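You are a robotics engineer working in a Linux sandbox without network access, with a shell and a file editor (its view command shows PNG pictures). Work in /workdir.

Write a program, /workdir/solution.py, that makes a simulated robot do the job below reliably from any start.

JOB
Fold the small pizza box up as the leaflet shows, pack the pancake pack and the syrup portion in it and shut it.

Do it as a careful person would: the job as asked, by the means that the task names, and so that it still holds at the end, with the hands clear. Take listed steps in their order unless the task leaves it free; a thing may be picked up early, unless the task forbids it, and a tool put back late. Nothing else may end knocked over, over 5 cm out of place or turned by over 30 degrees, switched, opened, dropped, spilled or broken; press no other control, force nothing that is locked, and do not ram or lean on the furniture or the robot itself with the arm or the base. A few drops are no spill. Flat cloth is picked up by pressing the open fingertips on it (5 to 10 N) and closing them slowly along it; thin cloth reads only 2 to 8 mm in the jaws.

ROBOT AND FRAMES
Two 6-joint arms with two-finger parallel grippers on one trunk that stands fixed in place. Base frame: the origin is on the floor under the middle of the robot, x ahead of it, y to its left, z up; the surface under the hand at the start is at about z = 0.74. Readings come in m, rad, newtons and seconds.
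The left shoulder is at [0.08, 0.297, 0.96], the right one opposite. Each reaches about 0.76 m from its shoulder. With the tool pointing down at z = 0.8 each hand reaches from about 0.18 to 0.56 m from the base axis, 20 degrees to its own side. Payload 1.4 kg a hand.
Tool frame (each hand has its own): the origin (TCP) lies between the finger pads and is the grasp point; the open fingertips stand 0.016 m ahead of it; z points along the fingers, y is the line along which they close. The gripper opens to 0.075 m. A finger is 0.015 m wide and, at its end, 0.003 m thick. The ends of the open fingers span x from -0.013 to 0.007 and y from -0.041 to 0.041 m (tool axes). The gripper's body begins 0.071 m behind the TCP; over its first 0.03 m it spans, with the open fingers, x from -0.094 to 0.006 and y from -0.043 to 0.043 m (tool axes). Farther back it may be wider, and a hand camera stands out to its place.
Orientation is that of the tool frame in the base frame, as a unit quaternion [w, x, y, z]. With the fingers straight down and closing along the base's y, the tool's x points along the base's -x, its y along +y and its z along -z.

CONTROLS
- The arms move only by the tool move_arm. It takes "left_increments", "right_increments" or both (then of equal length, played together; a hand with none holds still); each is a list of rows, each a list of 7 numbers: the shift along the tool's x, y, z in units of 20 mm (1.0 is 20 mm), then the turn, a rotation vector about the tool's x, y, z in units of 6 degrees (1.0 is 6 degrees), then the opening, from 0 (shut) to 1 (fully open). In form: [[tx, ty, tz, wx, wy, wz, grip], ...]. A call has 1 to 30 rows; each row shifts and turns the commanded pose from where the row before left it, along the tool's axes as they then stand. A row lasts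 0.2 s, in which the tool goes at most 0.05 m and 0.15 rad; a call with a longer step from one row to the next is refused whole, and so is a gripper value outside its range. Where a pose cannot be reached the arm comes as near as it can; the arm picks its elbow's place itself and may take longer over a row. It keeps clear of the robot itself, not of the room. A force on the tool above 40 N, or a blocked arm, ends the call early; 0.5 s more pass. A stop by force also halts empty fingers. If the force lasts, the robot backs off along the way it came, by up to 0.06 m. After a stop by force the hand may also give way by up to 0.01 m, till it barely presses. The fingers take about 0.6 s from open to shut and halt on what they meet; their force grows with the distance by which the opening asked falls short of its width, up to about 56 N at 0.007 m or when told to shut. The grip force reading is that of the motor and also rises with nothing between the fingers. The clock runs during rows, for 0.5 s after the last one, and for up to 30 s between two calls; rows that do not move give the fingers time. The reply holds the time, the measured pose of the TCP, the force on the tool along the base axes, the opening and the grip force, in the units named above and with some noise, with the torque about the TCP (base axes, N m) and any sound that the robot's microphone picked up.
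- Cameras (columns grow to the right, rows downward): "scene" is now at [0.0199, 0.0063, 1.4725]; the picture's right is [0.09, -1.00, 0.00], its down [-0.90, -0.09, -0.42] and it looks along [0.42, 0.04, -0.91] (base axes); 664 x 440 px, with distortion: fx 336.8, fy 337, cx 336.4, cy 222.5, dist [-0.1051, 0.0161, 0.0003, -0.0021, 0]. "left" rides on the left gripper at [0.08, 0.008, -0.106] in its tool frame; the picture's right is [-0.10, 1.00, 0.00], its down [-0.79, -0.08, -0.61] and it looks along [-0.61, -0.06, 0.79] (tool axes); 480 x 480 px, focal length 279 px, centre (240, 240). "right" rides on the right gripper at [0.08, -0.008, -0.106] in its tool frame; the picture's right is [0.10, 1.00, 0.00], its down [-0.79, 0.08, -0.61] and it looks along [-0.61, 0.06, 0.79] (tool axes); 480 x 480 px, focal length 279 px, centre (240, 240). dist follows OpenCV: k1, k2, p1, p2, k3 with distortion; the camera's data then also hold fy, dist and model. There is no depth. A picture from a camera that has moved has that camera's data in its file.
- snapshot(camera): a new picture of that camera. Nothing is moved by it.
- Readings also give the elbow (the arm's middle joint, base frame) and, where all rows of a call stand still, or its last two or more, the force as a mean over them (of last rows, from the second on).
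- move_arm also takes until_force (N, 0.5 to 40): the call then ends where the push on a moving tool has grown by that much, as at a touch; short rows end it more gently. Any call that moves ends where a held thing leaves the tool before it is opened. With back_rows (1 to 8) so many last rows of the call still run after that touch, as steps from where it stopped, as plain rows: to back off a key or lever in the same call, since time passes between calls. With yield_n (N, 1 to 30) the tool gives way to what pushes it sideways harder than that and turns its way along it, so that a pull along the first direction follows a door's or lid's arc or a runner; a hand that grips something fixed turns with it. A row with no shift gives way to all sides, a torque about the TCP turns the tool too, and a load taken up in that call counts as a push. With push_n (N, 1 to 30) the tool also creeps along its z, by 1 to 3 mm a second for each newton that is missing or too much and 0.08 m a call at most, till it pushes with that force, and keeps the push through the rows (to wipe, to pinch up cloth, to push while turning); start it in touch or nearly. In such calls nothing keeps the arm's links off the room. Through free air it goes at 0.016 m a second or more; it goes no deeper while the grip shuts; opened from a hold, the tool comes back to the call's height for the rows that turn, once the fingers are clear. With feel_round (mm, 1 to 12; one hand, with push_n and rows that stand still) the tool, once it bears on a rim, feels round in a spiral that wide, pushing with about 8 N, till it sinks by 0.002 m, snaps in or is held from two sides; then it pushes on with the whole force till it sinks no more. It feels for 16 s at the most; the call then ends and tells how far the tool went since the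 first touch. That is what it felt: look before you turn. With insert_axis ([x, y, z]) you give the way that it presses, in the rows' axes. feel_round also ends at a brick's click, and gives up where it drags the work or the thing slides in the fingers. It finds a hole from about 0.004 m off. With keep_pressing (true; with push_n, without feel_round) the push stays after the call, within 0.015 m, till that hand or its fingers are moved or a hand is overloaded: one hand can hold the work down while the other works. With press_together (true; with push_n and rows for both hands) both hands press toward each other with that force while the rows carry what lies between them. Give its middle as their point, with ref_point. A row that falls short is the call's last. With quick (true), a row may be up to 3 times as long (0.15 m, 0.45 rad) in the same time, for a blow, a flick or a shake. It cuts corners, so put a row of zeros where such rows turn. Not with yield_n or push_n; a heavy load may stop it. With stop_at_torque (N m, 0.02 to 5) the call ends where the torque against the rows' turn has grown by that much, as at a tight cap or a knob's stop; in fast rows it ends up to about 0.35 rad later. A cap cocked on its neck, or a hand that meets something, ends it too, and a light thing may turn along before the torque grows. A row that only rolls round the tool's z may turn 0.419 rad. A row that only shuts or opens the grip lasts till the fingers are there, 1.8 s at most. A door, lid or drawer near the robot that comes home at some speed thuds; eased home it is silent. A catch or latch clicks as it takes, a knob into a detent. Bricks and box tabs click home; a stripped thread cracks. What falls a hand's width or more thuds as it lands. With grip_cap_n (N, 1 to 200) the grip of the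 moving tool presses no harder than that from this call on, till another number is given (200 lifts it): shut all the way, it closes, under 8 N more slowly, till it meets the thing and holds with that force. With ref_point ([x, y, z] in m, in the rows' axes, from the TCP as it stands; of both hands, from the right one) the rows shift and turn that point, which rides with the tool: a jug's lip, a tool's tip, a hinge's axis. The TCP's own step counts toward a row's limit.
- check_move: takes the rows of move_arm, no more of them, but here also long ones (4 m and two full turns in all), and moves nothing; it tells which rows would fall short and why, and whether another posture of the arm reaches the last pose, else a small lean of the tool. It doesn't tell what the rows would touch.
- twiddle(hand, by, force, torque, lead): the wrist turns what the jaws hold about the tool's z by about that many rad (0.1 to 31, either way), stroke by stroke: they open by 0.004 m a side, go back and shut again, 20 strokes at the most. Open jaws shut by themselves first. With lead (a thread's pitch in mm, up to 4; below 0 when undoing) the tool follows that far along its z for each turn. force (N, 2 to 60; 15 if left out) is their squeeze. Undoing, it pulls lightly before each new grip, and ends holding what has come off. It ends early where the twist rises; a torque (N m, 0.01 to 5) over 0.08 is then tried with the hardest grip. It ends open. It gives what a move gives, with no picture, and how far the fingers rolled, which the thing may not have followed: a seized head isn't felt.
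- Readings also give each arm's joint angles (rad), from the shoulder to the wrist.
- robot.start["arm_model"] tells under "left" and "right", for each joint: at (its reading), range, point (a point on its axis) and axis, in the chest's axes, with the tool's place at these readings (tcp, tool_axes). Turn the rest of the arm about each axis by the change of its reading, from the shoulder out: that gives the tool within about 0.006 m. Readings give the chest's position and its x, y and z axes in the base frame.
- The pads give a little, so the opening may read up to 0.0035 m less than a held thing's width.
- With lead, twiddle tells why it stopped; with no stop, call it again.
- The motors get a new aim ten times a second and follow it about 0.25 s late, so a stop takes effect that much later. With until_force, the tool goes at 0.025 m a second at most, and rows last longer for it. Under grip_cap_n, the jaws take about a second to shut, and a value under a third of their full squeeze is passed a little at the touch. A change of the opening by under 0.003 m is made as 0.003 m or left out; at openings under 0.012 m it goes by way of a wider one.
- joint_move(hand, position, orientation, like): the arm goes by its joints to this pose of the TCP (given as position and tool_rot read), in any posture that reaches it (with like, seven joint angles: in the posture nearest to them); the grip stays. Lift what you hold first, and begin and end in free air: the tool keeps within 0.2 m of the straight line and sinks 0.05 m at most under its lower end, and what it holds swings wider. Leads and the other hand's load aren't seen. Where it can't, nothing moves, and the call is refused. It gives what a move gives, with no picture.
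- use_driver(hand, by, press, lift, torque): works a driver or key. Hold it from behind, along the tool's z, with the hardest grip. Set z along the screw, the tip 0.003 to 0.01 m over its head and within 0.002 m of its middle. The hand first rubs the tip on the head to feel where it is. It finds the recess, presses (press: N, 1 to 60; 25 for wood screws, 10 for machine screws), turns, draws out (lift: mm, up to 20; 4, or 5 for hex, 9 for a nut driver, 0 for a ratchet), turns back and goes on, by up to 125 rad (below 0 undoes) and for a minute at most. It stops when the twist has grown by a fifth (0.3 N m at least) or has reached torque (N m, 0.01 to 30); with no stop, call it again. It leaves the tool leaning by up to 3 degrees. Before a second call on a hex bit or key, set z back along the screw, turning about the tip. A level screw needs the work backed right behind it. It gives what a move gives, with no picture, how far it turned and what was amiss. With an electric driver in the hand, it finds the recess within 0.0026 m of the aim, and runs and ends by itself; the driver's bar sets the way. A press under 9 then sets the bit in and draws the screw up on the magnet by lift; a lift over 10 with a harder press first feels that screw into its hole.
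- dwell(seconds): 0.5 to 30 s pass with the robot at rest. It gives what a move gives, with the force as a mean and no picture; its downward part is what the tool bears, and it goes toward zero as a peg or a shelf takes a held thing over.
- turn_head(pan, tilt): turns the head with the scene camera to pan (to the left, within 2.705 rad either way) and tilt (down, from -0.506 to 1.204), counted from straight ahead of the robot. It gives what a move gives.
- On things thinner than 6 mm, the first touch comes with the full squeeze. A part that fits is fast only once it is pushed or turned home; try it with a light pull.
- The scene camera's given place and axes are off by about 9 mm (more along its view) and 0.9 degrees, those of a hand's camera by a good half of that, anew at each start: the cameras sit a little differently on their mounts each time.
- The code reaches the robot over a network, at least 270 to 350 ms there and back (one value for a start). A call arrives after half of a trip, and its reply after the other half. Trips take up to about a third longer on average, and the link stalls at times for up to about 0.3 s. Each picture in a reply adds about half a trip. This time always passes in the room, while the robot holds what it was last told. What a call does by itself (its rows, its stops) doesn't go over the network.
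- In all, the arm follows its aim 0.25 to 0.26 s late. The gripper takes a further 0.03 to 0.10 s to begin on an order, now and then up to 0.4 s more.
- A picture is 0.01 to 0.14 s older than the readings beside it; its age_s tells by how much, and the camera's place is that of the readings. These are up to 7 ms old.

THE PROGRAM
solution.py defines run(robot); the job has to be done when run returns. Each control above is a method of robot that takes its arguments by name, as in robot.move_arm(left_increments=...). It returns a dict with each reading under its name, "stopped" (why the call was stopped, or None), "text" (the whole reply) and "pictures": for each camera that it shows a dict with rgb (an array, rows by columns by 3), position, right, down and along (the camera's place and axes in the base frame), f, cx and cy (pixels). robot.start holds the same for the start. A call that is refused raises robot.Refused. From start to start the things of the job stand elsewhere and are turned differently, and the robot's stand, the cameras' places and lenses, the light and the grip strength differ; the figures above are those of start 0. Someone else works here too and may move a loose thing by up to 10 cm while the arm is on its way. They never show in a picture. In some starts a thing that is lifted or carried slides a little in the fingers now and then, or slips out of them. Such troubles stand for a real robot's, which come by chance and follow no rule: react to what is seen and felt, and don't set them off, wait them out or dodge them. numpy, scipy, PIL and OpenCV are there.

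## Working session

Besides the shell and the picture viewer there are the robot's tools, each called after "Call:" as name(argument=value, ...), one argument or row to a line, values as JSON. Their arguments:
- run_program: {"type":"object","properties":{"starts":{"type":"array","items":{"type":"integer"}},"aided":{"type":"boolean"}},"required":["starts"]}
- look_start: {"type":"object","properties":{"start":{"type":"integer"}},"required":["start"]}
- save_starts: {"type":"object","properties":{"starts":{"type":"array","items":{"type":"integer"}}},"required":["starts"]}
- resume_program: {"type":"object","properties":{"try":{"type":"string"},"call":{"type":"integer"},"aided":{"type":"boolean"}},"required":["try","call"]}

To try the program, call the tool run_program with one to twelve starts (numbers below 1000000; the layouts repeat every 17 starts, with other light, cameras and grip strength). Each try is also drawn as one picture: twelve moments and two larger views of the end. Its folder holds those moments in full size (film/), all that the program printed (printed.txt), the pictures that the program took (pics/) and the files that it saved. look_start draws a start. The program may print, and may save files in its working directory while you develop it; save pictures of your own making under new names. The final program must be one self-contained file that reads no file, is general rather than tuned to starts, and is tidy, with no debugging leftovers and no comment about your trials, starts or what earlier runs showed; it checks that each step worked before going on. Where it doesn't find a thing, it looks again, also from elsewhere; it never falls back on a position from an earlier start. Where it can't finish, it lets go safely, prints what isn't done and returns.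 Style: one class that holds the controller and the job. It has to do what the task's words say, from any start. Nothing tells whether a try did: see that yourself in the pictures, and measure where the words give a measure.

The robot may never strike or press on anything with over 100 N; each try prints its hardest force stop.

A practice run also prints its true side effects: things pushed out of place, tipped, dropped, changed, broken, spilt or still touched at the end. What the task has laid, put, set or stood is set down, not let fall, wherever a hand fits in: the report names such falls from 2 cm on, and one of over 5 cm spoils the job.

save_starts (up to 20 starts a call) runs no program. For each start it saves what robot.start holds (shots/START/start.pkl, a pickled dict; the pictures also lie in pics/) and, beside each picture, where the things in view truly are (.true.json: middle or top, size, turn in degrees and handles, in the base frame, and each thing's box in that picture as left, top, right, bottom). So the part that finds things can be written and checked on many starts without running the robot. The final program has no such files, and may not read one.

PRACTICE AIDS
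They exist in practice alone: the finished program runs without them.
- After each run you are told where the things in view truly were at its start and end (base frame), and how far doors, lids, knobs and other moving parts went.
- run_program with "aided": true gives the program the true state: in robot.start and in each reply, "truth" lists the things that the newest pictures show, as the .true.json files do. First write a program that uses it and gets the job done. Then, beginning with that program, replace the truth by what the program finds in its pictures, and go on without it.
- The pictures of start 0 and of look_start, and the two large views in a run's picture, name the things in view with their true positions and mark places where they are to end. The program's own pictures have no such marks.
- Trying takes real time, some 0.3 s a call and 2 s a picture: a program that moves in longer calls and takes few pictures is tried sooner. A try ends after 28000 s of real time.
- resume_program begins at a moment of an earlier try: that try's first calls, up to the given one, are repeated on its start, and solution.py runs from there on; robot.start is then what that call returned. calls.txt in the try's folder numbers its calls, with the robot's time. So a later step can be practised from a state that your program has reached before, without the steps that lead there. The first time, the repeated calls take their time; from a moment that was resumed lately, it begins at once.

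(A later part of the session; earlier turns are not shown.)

```bash
cd /workdir; ls; wc -l d2/*.py; cat d2/a_geom.py d2/b_path.py
```

```text
d2
d2_ctx9
dev
pics
runs
shots
solution.py
start0
tmp
  138 d2/a_geom.py
   74 d2/b_path.py
   13 d2/blk.py
   48 d2/c_card.py
  222 d2/c_vision.py
  192 d2/c_ways.py
  182 d2/d_ctl.py
    3 d2/e1.py
   19 d2/e2.py
    5 d2/e3.py
  129 d2/e_see.py
  149 d2/f_plan.py
  290 d2/g_job.py
   13 d2/lg.py
   11 d2/m.py
   18 d2/ovl.py
   77 d2/y_dev.py
   22 d2/zoff.py
 1605 total
"""Folds a small pizza box, packs it and shuts it. Lengths are in mm, angles in degrees unless named rad."""
import collections
import itertools

import cv2
import numpy as np
from scipy.optimize import least_squares
from scipy.sparse import coo_matrix
from scipy.sparse.csgraph import dijkstra
from scipy.spatial import cKDTree
from scipy.spatial.transform import Rotation

X, Y, Z = np.eye(3)
TABLE = 740.0


def vec(*v):
    return np.array(v, float)


def unit(v):
    return v / (np.linalg.norm(v, axis=-1, keepdims=True) + 1e-12)


def expm(rad):
    return Rotation.from_rotvec(np.reshape(rad, (-1, 3))).as_matrix().reshape(*np.shape(rad), 3)


def logm(R):
    return Rotation.from_matrix(R).as_rotvec()


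def turn(axis, deg):
    return expm(np.multiply.outer(np.radians(deg), axis))


def wrap(deg):
    return (deg + 180) % 360 - 180


def down(heading, pitch=0, roll=0):
    """Tool axes with the fingers down, leaning by pitch toward heading and by roll to its left."""
    return turn(Z, heading) @ turn(Y, -pitch) @ turn(X, roll) @ np.diag([-1.0, 1, -1])


def apply(R, v):
    return (R @ v[..., None])[..., 0]


# ---- The arms. Joint angles are counted from: upper arm upright, forearm and tool straight ahead.
FOOT = {"left": vec(60, 300, 960), "right": vec(60, -300, 960)}
SHOULDER, UPPER, FORE, WRIST = vec(20, 0, 0), vec(0, 0, 264), vec(245, 0, 60), vec(74, 0, 0)
HAND = vec(44, 0, 182.3)  # from the wrist to between the fingertips, in tool axes
TIP = vec(0, 0, 16)  # from the TCP to the same place
TOOL_AHEAD = np.array([[0.0, 0, 1], [0, 1, 0], [-1, 0, 0]])
LIMITS = np.radians([[-145, -88, -88, -88, -88, -118], [145, 118, 85, 88, 88, 118]])
STIFFNESS = vec(80, 80, 80, 10, 10, 10) * 1000  # N mm per rad
# Spheres round the arm: link (upper arm, forearm, wrist, hand from the fingertips), centre, radius.
HULL = np.array([
    (0, 0, 0, 60, 45), (0, 0, 0, 160, 42), (0, 0, 0, 264, 50),
    (1, 32, 0, 54, 38), (1, 113, 0, 56, 40), (1, 173, 0, 60, 34), (1, 245, 0, 66, 46),
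    (2, 34, 0, 10, 34), (2, 68, 0, 70, 34), (2, 74, 0, 0, 36),
    (3, -46, 0, -150, 35), (3, -48, 0, -112, 32), (3, -90, 30, -104, 18), (3, -90, -30, -104, 18),
    (3, -45, 32, -102, 15), (3, -45, -32, -102, 15), (3, -5, 32, -100, 13), (3, -5, -32, -100, 13),
    (3, 88, 0, -131, 25), (3, 40, 0, -142, 12), (3, -20, 0, -68, 20)], float)
FINGERS = np.array([(0, 1, -6, 7), (-6, 4, -28, 11), (-14, 8, -52, 16), (-42, 16, -84, 12)], float)  # from the jaw's face
RADII = np.r_[HULL[:, 4], FINGERS[:, 3], FINGERS[:, 3]]


def forward(hand, q):
    """Places and axes of the four links, and the joints' points and axes, for joint angles q (rad)."""
    about = lambda axis, i: expm(q[..., i, None] * axis)
    trunk = about(Z, 0)
    upper = trunk @ about(Y, 1)
    fore = upper @ about(Y, 2)
    wrist = fore @ about(Y, 3)
    tool = wrist @ about(Z, 4) @ about(X, 5) @ TOOL_AHEAD
    p1 = FOOT[hand] + trunk @ SHOULDER
    p2 = p1 + upper @ UPPER
    p3 = p2 + fore @ FORE
    p4 = p3 + wrist @ WRIST
    links = [(p1, upper), (p2, fore), (p3, wrist), (p4 + tool @ HAND, tool)]
    points = np.stack([FOOT[hand] + 0 * p1, p1, p2, p3, p4, p4], -2)
    axes = np.stack([trunk[..., 2]] + [trunk[..., 1]] * 3 + [wrist[..., 2], tool[..., 2]], -2)
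    return links, points, axes


def inverse(hand, p, R):
    """Joint angles (rad) for a fingertip pose, and how many mm the stretched arm has to spare."""
    w = p - R @ HAND - FOOT[hand]
    q1 = np.arctan2(w[..., 1], w[..., 0])
    M = expm(-q1[..., None] * Z) @ R @ TOOL_AHEAD.T
    pitch = np.arctan2(-M[..., 2, 0], M[..., 0, 0])
    r = np.hypot(w[..., 0], w[..., 1]) - SHOULDER[0] - WRIST[0] * np.cos(pitch)
    z = w[..., 2] + WRIST[0] * np.sin(pitch)
    a, b, d = UPPER[2], np.linalg.norm(FORE), np.hypot(r, z)
    q2 = np.arctan2(r, z) - np.arccos(np.clip((a * a + d * d - b * b) / (2 * a * d), -1, 1))
    q3 = np.arccos(np.clip((d * d - a * a - b * b) / (2 * a * b), -1, 1)) - np.arctan2(FORE[0], FORE[2])
    q5, q6 = np.arcsin(np.clip(M[..., 1, 0], -1, 1)), np.arctan2(-M[..., 1, 2], M[..., 1, 1])
    return np.stack([q1, q2, q3, pitch - q2 - q3, q5, q6], -1), a + b - d


def wound_up(hand, q, wrench):
    """The joint angles to command so that the soft arm, held at q, bears on the work with this force and moment."""
    (*_, (tip, _)), points, axes = forward(hand, q)
    return q + (apply(np.cross(axes, tip[..., None, :] - points), wrench[..., :3]) + apply(axes, wrench[..., 3:])) / STIFFNESS


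def hull(hand, p, R, width):
    """The centres of the spheres round the arm and its fingers."""
    links = forward(hand, inverse(hand, p, R)[0])[0][:3] + [(p, R)]
    balls = [links[int(s[0])][0] + links[int(s[0])][1] @ s[1:4] for s in HULL]
    balls += [p + R @ (s[:3] * (1, side, 1)) + R[..., 1] * side * np.asarray(width)[..., None] / 2 for side in (1, -1) for s in FINGERS]
    return np.stack(balls, -2)


# An arm's flaws are the shifts of its foot, its joints' readings (rad) and its fingertips. Besides, it leans and sags.
USUAL_FLAWS = {hand: np.r_[2, -2 * side, -0.8, np.radians([0, -0.5, 0.55, 0, 0, 0]), 0, 0, 0] for hand, side in (("left", 1), ("right", -1))}
LEAN, SAG = turn(Y, -0.88), np.radians([0, 0.25, 0.05, 0.53, 0.64, 1.72]) / 1000


def sag(hand, q):
    (*_, (p, R)), points, axes = forward(hand, q)
    return SAG * (np.cross((p + R @ vec(-30, 0, -110))[..., None, :] - points, -9.81 * Z) * axes).sum(-1)


def true_pose(hand, flaws, p, R):
    """Where the fingertips truly are when they are read at this pose."""
    q = inverse(hand, p, R)[0]
    p, R = forward(hand, q + flaws[3:9] + sag(hand, q))[0][3]
    return FOOT[hand] + flaws[:3] + (p + R @ flaws[9:] - FOOT[hand]) @ LEAN.T, LEAN @ R


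def motor_angles(hand, flaws, p, R):
    """The joint readings at which the fingertips truly have this pose, and the reach to spare."""
    R = LEAN.T @ R
    q, spare = inverse(hand, FOOT[hand] + (p - FOOT[hand] - flaws[:3]) @ LEAN - R @ flaws[9:], R)
    return q - flaws[3:9] - sag(hand, q), spare

def step(p=None, R=None, **more):
    """A waypoint: the point `at` of the tool goes to p (or by `by`), bearing on the work with F and M."""
    return {k: v for k, v in dict(more, p=p, R=R).items() if v is not None}


def mirroring(axes):
    return vec(1, np.sign(np.linalg.det(axes)), 1)


def sample(start, steps, frame):
    """Rows (fingertip place, axes, wrench, opening) in the room for waypoints in a frame, which may be a mirrored one."""
    origin, axes = frame
    p, R, wrench, width = start
    rows, mirror = [], mirroring(axes)
    for s in steps:
        at = mirror * s.get("at", 0)
        R1 = axes @ s["R"] * mirror if "R" in s else R
        a = p + R @ at
        b = origin + axes @ s["p"] if "p" in s else a + axes @ s.get("by", 0 * X)
        force = axes @ s.get("F", 0 * X)
        wrench1 = np.r_[force, np.cross(R1 @ at, force) + mirror[1] * axes @ s.get("M", 0 * X)]
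        width, spin = s.get("width", width), logm(R.T @ R1)
        n = s.get("rows") or int(np.ceil(max(1, np.linalg.norm(b - a) / s.get("speed", 40), np.linalg.norm(spin) / 0.12,
                                             np.linalg.norm(force - wrench[:3]) / 4)))
        share = np.arange(1, n + 1)[:, None] / n
        for u, Q in zip(share, R @ expm(share * spin)):
            rows.append((a + (b - a) * u - Q @ at, Q, wrench + (wrench1 - wrench) * u, width))
        p, R, wrench, width = rows[-1]
    return rows


def columns(rows, n, which=range(4)):
    """Rows as arrays, the last one repeated till there are n."""
    return [np.array([row[i] for row in rows + rows[-1:] * (n - len(rows))]) for i in which]


def extremes(rows, n=9):
    """The few rows that differ most from each other."""
    marks = np.array([np.r_[p, 200 * R[:, 2], 100 * R[:, 1], 5 * wrench[:3]] for p, R, wrench, _ in rows])
    chosen, gaps = [], np.linalg.norm(marks - marks.mean(0), axis=1)
    for _ in range(min(n, len(rows))):
        chosen.append(gaps.argmax())
        gaps = np.linalg.norm(marks[:, None] - marks[chosen], axis=2).min(1)
    return [rows[i] for i in chosen]


def hinge(out, angle):
    """Direction along a panel that has risen by angle from pointing `out`, and its upper face's normal."""
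    c, s = np.cos(np.radians(angle)), np.sin(np.radians(angle))
    return out * c + Z * s, Z * c - out * s


ROOM = (0 * X, np.eye(3))
HANDS = ("left", "right")
OPEN = 75.0
TRAY_GRIP = 20  # newtons


# A manoeuvre: the hand that does it, a function that gives the parts of its path, and that function's choices of arguments.
Way = collections.namedtuple("Way", "hand make options")


def product(*choices):
    return list(itertools.product(*choices))


class Mishap(Exception):
    """A step went wrong and may be tried again."""


class Unfinished(Exception):
    """The job cannot go on."""
```

```bash
cd /workdir; cat d2/c_card.py d2/c_ways.py
```

```text
# ---- The blank. Its frame has x toward the right side, y toward the lid and z up from the table.
def mirrored(points):
    return [(-x, y) for x, y in reversed(points)]


def symmetric(points):
    return points + mirrored(points)


SIDE = [(81.5, -83.2), (132.1, -83.2), (132.1, 83.2), (81.5, 83.2)]
BACK_EAR = [(84.5, 83.2), (130.2, 83.2), (130.2, 123), (120, 142), (84.5, 142)]
FRONT_EAR = [(x, -y) for x, y in reversed(BACK_EAR)]
WING = [(77.2, 144), (88, 147.5), (98, 155), (109, 170), (119.5, 192), (119.5, 277), (77.2, 293)]
# For each panel: the one it hangs on, a point of its crease, the way it points when flat, and its outline.
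PANELS = {
    "floor": (None, None, None, symmetric([(81.5, -86.5), (81.5, 86.5)])),
    "RS": ("floor", (81.5, 0), X, SIDE), "LS": ("floor", (-81.5, 0), -X, mirrored(SIDE)),
    "RF": ("RS", (0, -83.2), -Y, FRONT_EAR), "LF": ("LS", (0, -83.2), -Y, mirrored(FRONT_EAR)),
    "RB": ("RS", (0, 83.2), Y, BACK_EAR), "LB": ("LS", (0, 83.2), Y, mirrored(BACK_EAR)),
    "FW": ("floor", (0, -86.5), -Y, symmetric([(82.5, -137.5), (82.5, -86.5)])),
    "WT": ("FW", (0, -137.5), -Y, symmetric([(78.5, -144.4), (78.5, -137.5)])),
    "IW": ("WT", (0, -144.4), -Y, symmetric([(27, -192.4), (28, -195.4), (60, -195.4), (61.5, -192.4), (75.5, -192.4), (78.5, -144.4)])),
    "BW": ("floor", (0, 86.5), Y, symmetric([(81.5, 86.5), (81.5, 137.6)])),
    "LID": ("BW", (0, 137.6), Y, symmetric([(77.2, 137.6), (77.2, 300.7)])),
    "RW": ("LID", (77.2, 0), X, WING), "LW": ("LID", (-77.2, 0), -X, mirrored(WING)),
    "FL": ("LID", (0, 300.7), Y, symmetric([(71, 300.7), (60, 343)]))}


def placements(angle, box):
    """Where each panel's flat coordinates go, as a shift and a rotation, for these crease angles."""
    placed = {"floor": box}
    for name, (parent, point, out, _) in PANELS.items():
        if parent:
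            (t, R), p, Q = placed[parent], vec(*point, 1.5), turn(np.cross(out, Z), angle[name])
            placed[name] = t + R @ (p - Q @ p), R @ Q
    return placed


def scatter(outline, gap=14):
    """Points all over a convex outline."""
    corners = np.c_[outline, np.full(len(outline), 1.5)]
    rim = np.concatenate([np.linspace(a, b, 2 + int(np.linalg.norm(b - a) / gap))[:-1] for a, b in zip(corners, np.roll(corners, -1, 0))])
    grid = np.mgrid[-140:140:2 * gap, -200:350:2 * gap, 1.5:2].reshape(3, -1).T
    return np.r_[rim, [p for p in grid if cv2.pointPolygonTest(np.float32(outline), p[:2], False) > 0] or rim[:1]]


CARD = {name: scatter(panel[3]) for name, panel in PANELS.items()}


# ---- Paths of the fingertips, in the box's frame. Most come in parts, between which the job checks how things stand.
def pin(p, R, press, width=0):
    """The fingertips come down on the card and hold it on the table."""
    return [step(p + 60 * Z, R, width=width), step(p + 12 * Z, speed=25), step(p, speed=5), step(F=-6 * Z), step(F=-press * Z)]


UNPIN = [step(F=-6 * Z), step(rows=2), step(by=15 * Z, speed=8), step(by=60 * Z)]


def prise(crease, out, length, R0, start, inset=19):
    """One finger pins the card inside the crease, the other nips the panel's edge and the hand rolls it up.

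    On the way the inner finger slides into the crease, where the rising panel stops it.
    """
    axis, inner = np.cross(out, Z), -np.sign(R0[:, 1] @ out) * Y / 2
    spot, force = crease - inset * out + 3 * Z, -5 * out - 20 * Z
    flat, wide, span = turn(axis, -3.5) @ R0, min(OPEN, inset + length + 10), inset + length * np.cos(np.radians(start))
    plant = [step(spot + 45 * Z, flat, width=wide, at=inner * wide), step(spot + 10 * Z, at=inner * wide, speed=15),
             step(spot, at=inner * wide, speed=5), step(F=-6 * Z, at=inner * wide * 0.7), step(F=-20 * Z, at=inner * wide * 0.8),
             step(spot, F=force, M=-250 * axis, at=inner * span, width=0, rows=6)]
    roll = []
    for tilt in np.r_[-3.5:6:1.6, 6:50 - start / 2:2.4]:
        slid, ease = np.clip((tilt - 8) / 22, 0, 1), np.clip((tilt - 25) / 25, 0, 1)
        roll.append(step(spot + slid * (inset - 2) * out, turn(axis, tilt) @ R0, F=force + ease * (2 * out + 4 * Z),
                         M=axis * min(300, 12 * tilt), at=inner * (span - slid * inset), rows=1))
    leave = [step(spot, F=-10 * Z, at=inner * wide, width=wide, rows=3), step(spot, flat, F=-5 * Z, at=inner * wide),
             step(), step(by=14 * Z, speed=10), step(by=31 * Z)]
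    return plant, roll, leave


def clamp(crease, out, length, R0, start, tilt):
    """The outer finger goes down beside the raised edge; the jaws shut and rise till they hold the panel's faces."""
    axis, outer = np.cross(out, Z), np.sign(R0[:, 1] @ out) * Y / 2
    along = -hinge(out, 90 - tilt)[0]
    edge = lambda angle: crease + 1.5 * Z + length * hinge(out, angle)[0] - 1.5 * hinge(out, angle)[1]
    depth = min(22, (edge(start)[2] - 2) / -along[2])
    span = lambda angle: (3 + depth * np.cos(np.radians(angle + tilt))) / np.sin(np.radians(angle + tilt))
    tip, clear = edge(start) + depth * along, (12 - depth * along @ out) * out
    wide = min(OPEN, span(start) + 14 + clear @ out)
    path = [step(tip + clear + 45 * Z, turn(axis, -tilt) @ R0, width=wide, at=outer * wide),
            step(tip + clear + 8 * Z, at=outer * wide, speed=15), step(tip + clear, at=outer * wide, speed=5),
            step(tip, at=outer * wide, speed=8), step(tip, at=outer * span(start), width=span(start), rows=4)]
    for angle in np.linspace(start, 90 - tilt, 12)[1:]:
        path.append(step(edge(angle) + depth * along, at=outer * span(angle), width=span(angle) * (span(angle) > 12),
                         F=-3 * Z, M=axis * min(150, 7 * (angle - start)), rows=1))
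    return path + [step(F=-3 * Z, M=axis * 150, width=0, rows=4)], length - depth


def between(start, end):
    """Angles from just after start to end, some 6 degrees apart."""
    return np.linspace(start, end, 2 + int(np.abs(np.subtract(end, start)).max() / 6))[1:]


def swing(crease, out, radius, R0, start, end, rest):
    """Turns a panel that is held by its faces about its crease, and eases it back to where it will stay."""
    axis = np.cross(out, Z)
    held = lambda angle, strain, rows=1: step(crease + 1.5 * Z + radius * hinge(out, angle)[0], turn(axis, angle - 90) @ R0,
                                              F=-(3 + 5 * strain) * Z, M=axis * 500 * strain, rows=rows)
    return ([held(a, a / end) for a in between(start, end)] + [held(end, 1, 2)]
            + [held(a, (a - rest) / (end - rest)) for a in between(end, rest)])


def twist(foot, up, along, inward, radius, depth, flip, lean, start, end, moment):
    """Takes a flap from the end of its crease and twists it. The flap points `along` at 0 and `inward` at 90."""
    axis = np.cross(along, inward)
    fingers = -up * np.cos(np.radians(lean)) - along * np.sin(np.radians(lean))
    R0 = np.c_[np.cross(flip * inward, fingers), flip * inward, fingers]
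    held = lambda a, **more: step(foot + turn(axis, a) @ along * radius, turn(axis, a) @ R0, **more)
    first = held(start)
    take = [step(first["p"] - first["R"][:, 2] * (depth + 18), first["R"], width=36), dict(first, speed=15), step(width=0, rows=4)]
    fold = [held(a, M=axis * moment * min(1, (a - start) / 30), rows=1) for a in between(start, end)] + [step(M=axis * moment, rows=3)]
    leave = [held(a, rows=1) for a in between(end, max(start, 0.6 * end))]
    return take, fold + leave, [step(width=26, rows=3), step(by=-leave[-1]["R"][:, 2] * (depth + 18), speed=20)]


def on_front(wall, bend, reach, off=0):
    """The point `reach` along the inner wall and `off` its outer face, for the front wall's angle and the bend at its top."""
    along, inward = hinge(-Y, wall + bend)
    top = vec(0, -86.5, 1.5) + 51 * hinge(-Y, wall)[0] + 6.9 * hinge(-Y, wall + np.interp(bend, (0, 64, 140, 180), (0, 16, 16, 55)))[0]
    return top + reach * along - off * inward


def on_side(name, angle, y, lean, radius=31, **more):
    """The fingertips astride a side wall, leaning toward the front."""
    out = X if name == "RS" else -X
    R = turn(np.cross(out, Z), angle - 90) @ down(-90 * np.sign(lean), abs(lean))
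    return step(81.5 * out + vec(0, y, 1.5) + radius * hinge(out, angle)[0], R, **more)


def side_grip(name, angle, y, lean):
    """Takes a side wall by its faces, and lets go of it."""
    if angle > 55:
        take = [on_side(name, angle, y, lean, 85, width=36), on_side(name, angle, y, lean, speed=15), step(width=0, rows=5)]
        return take, [step(rows=2), step(width=36, rows=3), step(by=60 * Z)]
    out = X if name == "RS" else -X
    return clamp(81.5 * out + y * Y, out, 51, down(-90 * np.sign(lean), abs(lean)), max(17, angle), 20)[0], [step(rows=2), step(width=60, rows=3), step(by=60 * Z)]


def roll_over(wall0, bend0, x=39.0, near=33):
    """One finger rolls the inner wall over the ears. The other first holds a side upright, then backs the front wall."""
    inner = -Y / 2

    def touch(wall, bend, radius, off, width, tilt, lean, spin=0, push=0, press=0, **more):
        R = turn(X, lean) @ turn(Y, tilt) @ down(-90 - spin)
        inward = hinge(-Y, wall + bend)[1]
        corner = 7 * R[:, 0] * np.clip(5 * R[:, 0] @ inward, -1, 1)
        clear = off + 1.5 + max(0, 6 * (R @ inner) @ inward)
        return step(x * X + on_front(wall, bend, radius, clear) - corner, R, at=inner * width, width=width, F=push * inward - press * X, **more)

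    def braced(bend, radius, lean, push, rows):
        drop = touch(89, bend, radius, 0, OPEN, 20, lean)["p"][2] - 36
        return touch(89, bend, radius, 0, np.hypot(drop, 44), np.degrees(np.arctan2(drop, 44)), lean, push=push, press=3, rows=rows)

    first = touch(wall0, bend0, near, 18, OPEN, 32, 20)
    push = [dict(first, p=first["p"] + vec(0, -15, 45)), dict(first, speed=15)]
    push += [touch(wall0 + (89 - wall0) * u, bend0 + 12 * u, near, 0, OPEN, 32, 20, push=3 * u, rows=1) for u in np.linspace(0, 1, 8)]
    over = [braced(bend0 + 16, near, 20, 4, 7)]
    over += [braced(bend, near + 3 * u, 20 - 20 * u, 5 + 4 * u, 3) for bend, u in zip(np.linspace(bend0 + 30, 140, 6), np.linspace(0, 1, 6))]
    over += [touch(89, 140, 34, 0, 70, 10, 0, push=6, rows=4), touch(89, 140, 34, 0, 70, 28, 0, 88, push=6, rows=14)]
    R = over[-1]["R"]
    over += [step(vec(x, -84, 30), R, width=40, rows=7)]
    return push, over, [step(vec(x, -82, 22), R, width=0, F=-2 * Z, rows=4), step(F=-3 * Z, rows=6)]


def tray_grip(pitch):
    """Takes the finished front wall between the jaws."""
    return [step(vec(0, -83, 80), down(180, pitch), width=40), step(vec(0, -83, 30), speed=15), step(width=0, rows=6)]


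def tuck(pitch):
    """The open fingers push both back ears in and then hold the tray's floor down."""
    return [[step(vec(0, 130, 85), down(90, pitch), width=52), step(vec(0, 130, 18), speed=15), step(vec(0, 75, 14), F=-2 * Y, speed=10),
             step(vec(0, 73, 3), F=-1 * Y, speed=5), step(F=-14 * Z)]]


UNTUCK = [step(rows=3), step(vec(0, 80, 25), speed=8), step(vec(0, 76, 70), speed=10), step(vec(0, 40, 110))]


def on_lid(wall, lid, s):
    """The point s along the lid, the way along it, and its inner face's normal."""
    up, inward = hinge(Y, wall + lid)
    return vec(0, 86.5, 1.5) + 51.1 * hinge(Y, wall)[0] + s * up, up, inward


def lift_lid(R0, reach, *stops):
    """The flap in the jaws, through stops given as (back wall, lid, flap) angles."""
    return [step(on_lid(wall, lid, 163.1)[0] + reach * hinge(Y, wall + lid + flap)[0], turn(X, wall + lid + flap - 90) @ R0,
                 F=hinge(Y, wall)[1], rows=1) for start, end in zip(stops, stops[1:]) for wall, lid, flap in between(start, end)]


def bend_flap(wall, lid, start, pitch, end):
    """Takes the flap by its tip and folds it, lowering the lid as the hand tilts."""
    def held(wall, angle, back=0, **more):
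        slope = wall + lid + angle
        return step(on_lid(wall, lid, 163.1)[0] + (22 + back) * hinge(Y, slope)[0], turn(X, slope - 90) @ down(180, pitch), **more)

    take = [held(wall, start, 45, width=44), held(wall, start, speed=15), step(width=0, rows=4)]
    fold = [held(wall, angle, M=X * min(130, 5 * (angle - start)), rows=1) for angle in between(start, end)] + [step(M=130 * X, rows=3)]
    fold += [held(*pair, rows=1) for pair in between((wall, end), (wall - 5, 0.6 * end))]
    return take, fold, [step(width=30, rows=3), held(wall - 5, 0.6 * end, 45, speed=20)]


def shove(pitch, wall, lid, s, tilt, push=0, **more):
    """The shut fingers bear on the back of the lid at s."""
    p, _, inward = on_lid(wall, lid, s)
    return step(p - 3 * inward, turn(X, tilt - 90) @ down(180, pitch), width=0, F=push * inward, **more)


def cradle(side, wall, lid, s, lean, roll, rolled=1, gap=0, push=1, squeeze=0, **more):
    """One finger bears on the back of the lid at s while the other one pushes a wing in."""
    p, up, inward = on_lid(wall, lid, s)
    width, tilt = 33 / np.sin(np.radians(roll)), turn(up, -side * roll * rolled)
    p = p - 4 * inward + side * X * (74 - width * np.cos(np.radians(roll)))
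    fingers = tilt @ inward * np.cos(np.radians(lean)) - up * np.sin(np.radians(lean))
    width = min(OPEN, width + gap)
    return step(p, np.c_[np.cross(tilt @ X, fingers), tilt @ X, fingers], width=width, at=-side * Y * width / 2,
                F=push * inward - squeeze * side * X, **more)


def lip(lid, pitch, gap=0, roll=27, push=0, squeeze=0, **more):
    """One finger bears on the top of the lid while the other one pushes the flap in."""
    p, up, inward = on_lid(90, lid, 163.1)
    width = 60 + min(gap, 15)
    return step(p - 3 * inward + (gap - width + 5) * up, turn(X, roll + lid - 90) @ down(180, pitch), width=width, at=-Y * width / 2,
                F=push * inward + squeeze * Y, **more)


def backstop(pitch, gap=0, lift=0, **more):
    """The open fingertips stand behind the back wall."""
    return step(vec(0, 93 + gap, 28 + lift), down(-90, pitch), width=OPEN, **more)
```

```bash
cd /workdir; cat d2/d_ctl.py d2/f_plan.py
```

```text
class PizzaBoxJob:
    def __init__(self, robot):
        self.robot, self.reply = robot, robot.start
        self.flaws = dict(USUAL_FLAWS)
        self.skew = {name: np.zeros(6) for name in ("scene", *HANDS)}  # true less given pose of each camera
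        self.front, self.back = HANDS  # the hands at the front wall's end and at the lid's
        self.leaflet = self.edge = None
        self.clicks = 0
        self.tray = None  # the waypoint at which the front hand holds the front wall, while it does
        self.box, self.angle, self.things = ROOM, dict.fromkeys(CREASES, 0.0), {}
        self.command, self.aim, self.mount, self.unsure = {}, {}, {}, set()
        for hand in HANDS:
            self.adopt(hand)
            (p, R), (c, C) = self.read(hand), given_pose(robot.start["pictures"][hand])
            self.mount[hand] = (c - p) @ R, R.T @ C

    # ---- Moving the arms

    def read(self, hand):
        w, *xyz = self.reply[hand + "_tool_rot"]
        R = Rotation.from_quat([*xyz, w]).as_matrix()
        return 1000 * vec(*self.reply[hand + "_position"]) + R @ TIP, R

    def width(self, hand):
        return 1000 * self.reply[hand + "_grip_width"]

    def pose(self, hand):
        return true_pose(hand, self.flaws[hand], *self.read(hand))

    def adopt(self, hand):
        width = self.aim[hand][3] if hand in self.aim else min(OPEN, self.width(hand))
        self.command[hand] = self.read(hand)
        self.aim[hand] = (*self.pose(hand), np.zeros(6), width)

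    def room(self, poses):
        """How many mm the arms keep from their limits, each other and what stands around, along the poses' last axis."""
        room, balls, n = {}, [], len(HULL)
        off_plate = lambda b: (np.hypot(np.maximum(b[..., 0] - 152, 0), np.maximum(b[..., 2] - 848, 0)) - RADII)[..., 3:].min(-1)
        for hand, (p, R, wrench, width) in poses.items():
            q, spare = motor_angles(hand, self.flaws[hand], p, R)
            b = hull(hand, p, R, width)
            balls.append(b[..., :n, :])
            room[hand, "reach"] = 3 * spare
            room[hand, "joints"] = 150 * np.minimum(q - LIMITS[0], LIMITS[1] - q).min(-1)
            room[hand, "table"] = (b[..., 2] - TABLE - RADII)[..., :n - 1].min(-1)
            room[hand, "plate"] = off_plate(b) - 14
            if np.abs(wrench[..., :3]).max() > 5:
                q = wound_up(hand, q, wrench)
                beyond = forward(hand, q)[0][3]
                room[hand, "force"] = np.minimum(off_plate(hull(hand, *beyond, width)) - 4, 8 + 150 * np.minimum(q - LIMITS[0], LIMITS[1] - q).min(-1))
                room[hand, "strain"] = 125 - np.linalg.norm(beyond[0] - p, axis=-1)
            if self.leaflet:
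                room[hand, "leaflet"] = (self.off_leaflet(b) - RADII).min(-1)
                room[hand, "edge"] = np.where(p[..., 2] < TABLE + 8, ((b[..., n::len(FINGERS), :] - self.edge[0]) @ self.edge[1]).min(-1), 99)
            for name in self.things:
                room[hand, name] = (self.off_thing(name, b) - RADII).min(-1)
        if len(balls) > 1:
            gaps = np.linalg.norm(balls[0][..., None, :] - balls[1][..., None, :, :], axis=-1)
            room["arms"] = (gaps - RADII[:n] - RADII[:n, None]).min((-1, -2)) - 5
        return {key: value.min(-1) for key, value in room.items()}

    def off_leaflet(self, points):
        origin, axes, size = self.leaflet
        return np.linalg.norm(np.maximum(np.abs((points - origin) @ axes) - size, 0), axis=-1)

    def off_thing(self, name, points):
        (origin, axes), half = self.things[name], SIZES[name] / 2
        return np.linalg.norm(np.maximum(np.abs((points - origin) @ axes - half * Z) - half, 0), axis=-1)

    def margins(self, rows):
        """The room along rows for one or both hands, the other hand staying where it is."""
        n = max(map(len, rows.values()))
        room = self.room({hand: columns(rows.get(hand, [self.aim[hand]]), n) for hand in HANDS})
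        return {key: value for key, value in room.items() if key == "arms" or key[0] in rows}

    def margin(self, rows):
        return min(self.margins(rows).values())

    def rows(self, hand, path, frame=None):
        """The rows of a path from its own first waypoint on."""
        return sample(self.aim[hand], [dict(path[0], rows=1)] + path[1:], frame or self.box)

    def move(self, hand, path, cap=200, tag="", **other):
        """Follows waypoints in the box's frame, the other hand keeping step with its own."""
        if not self.play({h: sample(self.aim[h], mine, self.box) for h, mine in {hand: path, **other}.items()}, cap, tag):
            raise Mishap("a hand was stopped")

    def play(self, rows, cap=200, tag=""):
        """The soft joints are wound up beyond each pose by as much as gives the forces asked for."""
        self.audit(rows)
        n, goals = max(map(len, rows.values())), {}
        for hand, mine in rows.items():
            p, R, wrench, width = columns(mine, n)
            q = wound_up(hand, motor_angles(hand, self.flaws[hand], p, R)[0], wrench)
            goals[hand] = list(zip(*forward(hand, np.clip(q, *LIMITS))[0][3], np.minimum(width, OPEN)))
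            self.aim[hand] = mine[-1]
        table = {hand: [] for hand in rows}
        for i in range(n):
            legs = {}
            for hand in rows:
                (p0, R0), (p1, R1, _) = self.command[hand], goals[hand][i]
                legs[hand] = p1 - R1 @ TIP - p0 + R0 @ TIP, logm(R0.T @ R1)
            k = 1 + int(max(max(np.linalg.norm(d) / 48, np.linalg.norm(w) / 0.145) for d, w in legs.values()))
            for hand, (d, w) in legs.items():
                for j in range(k):
                    shift = (self.command[hand][1] @ expm(w * j / k)).T @ d / k
                    table[hand].append([*map(float, np.r_[shift / 20, np.degrees(w) / k / 6, goals[hand][i][2] / OPEN])])
                self.command[hand] = goals[hand][i][:2]
        for i in range(0, len(table[hand]), 30):
            self.reply = self.robot.move_arm(grip_cap_n=cap, **{h + "_increments": t[i:i + 30] for h, t in table.items()})
            self.clicks += "click" in self.reply.get("heard", "")
            halted = self.reply["stopped"] or any("out of reach" in key for key in self.reply)
            if halted:
                break
        self.show(rows, tag, halted)
        if halted:
            for hand in rows:
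                self.adopt(hand)
                self.unsure.add(hand)
        return not halted

    def reseat(self, hand):
        """After a stop the command's whereabouts are lost; a move by the joints in free air sets it anew."""
        p, R = self.read(hand)
        p = p + 10 * Z
        *xyz, w = Rotation.from_matrix(R).as_quat()
        self.reply = self.robot.joint_move(hand=hand, position=((p - R @ TIP) / 1000).tolist(), orientation=[w, *xyz],
                                           like=self.reply[hand + "_joint angles"])
        self.adopt(hand)
        self.command[hand] = p, R
        self.unsure.discard(hand)

    def clearance(self, hand, rows):
        """For each row, how far the hand and the forearm stay from the card and the table."""
        card = np.concatenate([t + CARD[name] @ Q.T for name, (t, Q) in placements(self.angle, self.box).items()])
        balls = hull(hand, *columns(rows, len(rows), (0, 1, 3)))[:, 4:]
        return (np.minimum(cKDTree(card).query(balls)[0], balls[..., 2] - TABLE) - RADII[4:]).min(1)

    def route(self, hand, start, end):
        """Rows through free air: away from the start, across by the joints, and in to the end."""
        rest = (*forward(hand, np.radians([0, 10, -10, 65, 0, 0]))[0][3], np.zeros(6), end[3])

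        def across(a, b):
            q0, q1 = inverse(hand, *a[:2])[0], inverse(hand, *b[:2])[0]
            n = 2 + int(max(np.abs(q1 - q0).max() / 0.11, np.linalg.norm(b[0] - a[0]) / 38))
            return [(p, R, np.zeros(6), end[3]) for p, R in zip(*forward(hand, np.linspace(q0, q1, n)[1:])[0][3])]

        def exits(row):
            ways = [sample(row, [step(by=up * Z - back * row[1][:, 2], speed=25)], ROOM)
                    for up, back in ((0, 0), (30, 0), (0, 40), (70, 0), (40, 50), (120, 0), (0, 100), (80, 80), (180, 0))]
            floor, room = min(self.clearance(hand, [row])[0], 25) - 6, min(self.margin({hand: [row]}), 10) - 6
            return [way for way in ways if self.clearance(hand, way).min() >= floor and self.margin({hand: way}) >= room] or ways[:1]

        options = [(leave, via, enter) for leave in exits(start) for enter in exits(end) for via in ([], [rest])]
        best = None
        for leave, via, enter in sorted(options, key=lambda o: len(o[0]) + 14 * len(o[1]) + len(o[2])):
            stops = [leave[-1], *via, enter[-1]]
            middle = sum((across(a, b) for a, b in zip(stops, stops[1:])), [])
            room = min(self.clearance(hand, middle).min() - 15, self.margin({hand: middle}))
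            if best is None or room > best[0]:
                best = room, leave + middle + enter[-2::-1] + [end]
            if room >= 8:
                break
        self.note("route", round(best[0]), len(best[1])) if best[0] < 8 else 0
        return best[1]

    def travel(self, hand, goal, frame=None, cap=200):
        for _ in range(3):
            if hand in self.unsure:
                self.play({hand: sample(self.aim[hand], [step(by=Z * max(10, TABLE + 80 - self.aim[hand][0][2]))], ROOM)}, cap)
                self.reseat(hand)
            if self.play({hand: self.route(hand, self.aim[hand], self.rows(hand, [goal], frame)[0])}, cap, "travel"):
                return
        raise Unfinished("the way is blocked")

    def park(self, *hands):
        for hand in hands:
            side = np.sign(FOOT[hand][1])
            goal = step(vec(270, 420 * side, 960), down(30 * side, 5), width=OPEN)
            if np.linalg.norm(self.aim[hand][0] - goal["p"]) > 25:
                self.travel(hand, goal, ROOM)

    # ---- Choosing how to do a thing, and where on the table

    def choose(self, way, busy=None, enough=20):
        """The room, the option and the rows of the first option with enough room, else of the one with most.

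        `busy` holds the rows that the other hand goes through meanwhile; the hand itself then counts as at its path's end.
        """
        best = -np.inf, None, None
        for option in way.options:
            rows = self.rows(way.hand, sum(way.make(*option), []))
            room = min(self.room({way.hand: columns(rows, 0)}).values())
            if busy and room > best[0]:
                mine = rows[-1:] if len(busy) > 1 else rows
                room = min(room, self.room({way.hand: columns(mine, 0), self.other(way.hand): columns(busy, 0)})["arms"] + 8)
            if room > best[0]:
                best = room, option, rows
            if room >= enough:
                break
        return best

    def other(self, hand):
        return self.front if hand == self.back else self.back

    def room_for(self, work, hold=None):
        """The room for some manoeuvres of one hand and for the other hand's hold, and the rows of the former."""
        rooms, _, rows = zip(*map(self.choose, work))
        rows = sum(rows, [])
        return min(*rooms, self.choose(hold, rows)[0] if hold else 99), rows

    def approach(self, way, busy=None, cap=200):
        """Brings the hand to the start of a manoeuvre and gives its parts, made from a fresh look at things."""
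        for _ in range(4):
            room, option, rows = self.choose(way, busy or [self.aim[self.other(way.hand)]])
            self.note("choose", round(room)) if room < 8 else 0
            if room < -12:
                raise Mishap("there is no room")
            far = np.linalg.norm(rows[0][0] - self.aim[way.hand][0]) > 30
            self.travel(way.hand, way.make(*option)[0][0], cap=cap)
            if far:
                self.see()
            parts = way.make(*option)
            rows = self.rows(way.hand, sum(parts, []))
            if np.linalg.norm(rows[0][0] - self.aim[way.hand][0]) < 12 and self.margin({way.hand: rows}) > -20:
                return parts
        raise Mishap("things keep moving")

    def room_at(self, way, origins, axes, enough=30):
        """Roughly, the room for a manoeuvre with the box at each of many places."""
        best, mirror = np.full(len(origins), -99.0), mirroring(self.box[1])
        for option in way.options:
            left = best < enough
            if left.any():
                p, R, wrench, width = columns(extremes(self.rows(way.hand, sum(way.make(*option), []), ROOM)), 0)
                turned = lambda v: v @ axes[left].swapaxes(1, 2)
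                p, wrench = origins[left, None] + turned(p), np.concatenate([turned(wrench[:, :3]), mirror[1] * turned(wrench[:, 3:])], -1)
                room = self.room({way.hand: (p, axes[left, None] @ R * mirror, wrench, np.broadcast_to(width, p.shape[:-1]))})
                best[left] = np.maximum(best[left], np.min(list(room.values()), 0))
        return best

    def card_room(self, origins, axes):
        """How far the card keeps from the leaflet, the things and the robot, and its floor from the table's edge."""
        card = np.concatenate([t + CARD[name] @ Q.T for name, (t, Q) in placements(self.angle, ROOM).items()])
        card = origins[:, None] + card @ axes.swapaxes(1, 2)
        room = [self.off_leaflet(card), card[..., 0] - 160, (card[:, :len(CARD["floor"])] - self.edge[0]) @ self.edge[1] + 10]
        return np.min([part.min(1) for part in room + [self.off_thing(name, card) for name in self.things]], 0)

    def drags(self):
        """The holds with which the box can be slid: on the tray's front, on a raised side, or else on the flat card."""
        if self.tray:
            return [Way(self.front, lambda _: [[self.tray], []], [(None,)])]
        names = [name for name in ("RS", "LS") if self.angle[name] > 55] or [name for name in ("RS", "LS") if self.angle[name] > 15]
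        drags = [Way(hand, lambda name, *how: side_grip(name, self.angle[name], *how), [(name, y * end, lean * end)])
                 for name in names for hand, end in ((self.back, 1), (self.front, -1)) for y, lean in ((10, 15), (40, 28))]
        drags = drags or [Way(hand, lambda *how: [pin(*how, 6, 60), UNPIN], [(vec(x, 30 * end, 3), down(-90 * end + swing, 15))])
                          for hand, end in ((self.back, 1), (self.front, -1)) for x in (0, -45) for swing in (-40 * end, 0)]
        return [drag for drag in drags if self.choose(drag)[0] > 0]

    def better_place(self, jobs, enough):
        """A drag, and the places and turns through which it takes the box to more room; None if there is none.

        Each job is some work and a hold, and room for any one of them will do.
        """
        (origin, axes), here = self.box, max(self.room_for(*job)[0] for job in jobs)
        drags = here < enough and self.drags()
        if not drags:
            return None
        turns = 10 if max(self.angle["RS"], self.angle["LS"]) > 15 else 0
        grid = np.array(product(range(-13, 14), range(-12, 13), range(-turns, turns + 1)))
        origins, frames = origin + grid * (20, 25, 0), turn(Z, 8 * grid[:, 2]) @ axes
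        near = (np.abs(origins * mirroring(axes) - (410, 70, TABLE)) < (135, 160, 1)).all(1) & (frames[:, 0, 0] < -0.68) | (np.abs(grid) < 2).all(1)
        grid, origins, frames = grid[near], origins[near], frames[near]
        card, start = self.card_room(origins, frames), np.abs(grid).sum(1).argmin()
        a, b = cKDTree(grid).query_pairs(1.8, output_type="ndarray").T
        costs, before = [], []
        for drag in drags:
            p, R, wrench, width = self.rows(drag.hand, drag.make(*drag.options[0])[0], ROOM)[-1]
            reach = self.room_at(Way(drag.hand, lambda: [[step(p, R, width=width)]], [()]), origins, frames)
            toll = 0.45 + np.maximum(12 - card, 0) / 3 + np.maximum(12 - reach, 0) / 3
            graph = coo_matrix((np.linalg.norm(grid[a] - grid[b], axis=1) * (toll[a] + toll[b]) / 2, (a, b)), (len(grid),) * 2)
            for found, part in zip((costs, before), dijkstra(graph, False, start, True)):
                found.append(part)
        cost, best = np.min(costs, 0), (here + 2, None)
        for work, hold in jobs:
            room = np.minimum(card + 5, 30)
            for way in work + [hold] * bool(hold):
                left = room - cost > max(best[0], -40)
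                room[~left] = -np.inf
                room[left] = np.minimum(room[left], self.room_at(way, origins[left], frames[left]))
            for _ in range(6):
                i = (room - cost).argmax()
                if min(room[i], 20) - cost[i] > best[0]:
                    self.box = origins[i], frames[i]
                    best = max(best, (min(room[i], self.room_for(work, hold)[0], 20) - cost[i], i), key=lambda pair: pair[0])
                    room[np.abs(grid - grid[i]).max(1) < 2] = -np.inf
        self.box, route = (origin, axes), [best[1]]
        if best[1] is None:
            return None
        self.note("place", round(here), "->", round(best[0] + cost[best[1]]), "cost", round(cost[best[1]]), grid[best[1]])
        which = np.argmin(costs, 0)[best[1]]
        while route[-1] != start:
            route.append(before[which][route[-1]])
        return drags[which], origins[route[::-1]], 8 * grid[route[::-1], 2]

    def place(self, *jobs):
        """Slides the box over the table till there is room for one of these jobs."""
        for enough in (12, 4, 0, -5):
            found = self.better_place(jobs, enough)
            if not found:
                return
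            drag, origins, spins = found
            hand, release = drag.hand, []
            self.park(self.other(hand))
            if not self.tray:
                grip, release = self.approach(drag)
                self.move(hand, grip, tag="drag")
            (origin, axes), (p, R, wrench, width) = self.box, self.aim[hand]
            if np.linalg.norm(origin - origins[0]) < 15 and self.width(hand) > 0.8:
                stops = np.c_[origins, spins]
                stops = np.concatenate([np.linspace(a, b, 4)[1:] for a, b in zip(stops, stops[1:])] + [stops[-1:]] * 2)
                force = min(-3, wrench[2]) * (Z - 0.45 * unit(origins[-1] - origins[-2]))
                rows = [(goal + Q @ (p - origin), Q @ R, np.r_[force, 0 * Z], width) for goal, Q in zip(stops[:, :3], turn(Z, stops[:, 3]))]
                self.box = origins[-1], turn(Z, spins[-1]) @ axes
                if not self.play({hand: rows}, TRAY_GRIP if self.tray else 200, "slide"):
                    raise Mishap("the box is stuck")
            if release:
                self.move(hand, release)
            name = drag.options[0][0]
            self.see(**{name: max(35, self.angle[name])} if isinstance(name, str) else {})
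```

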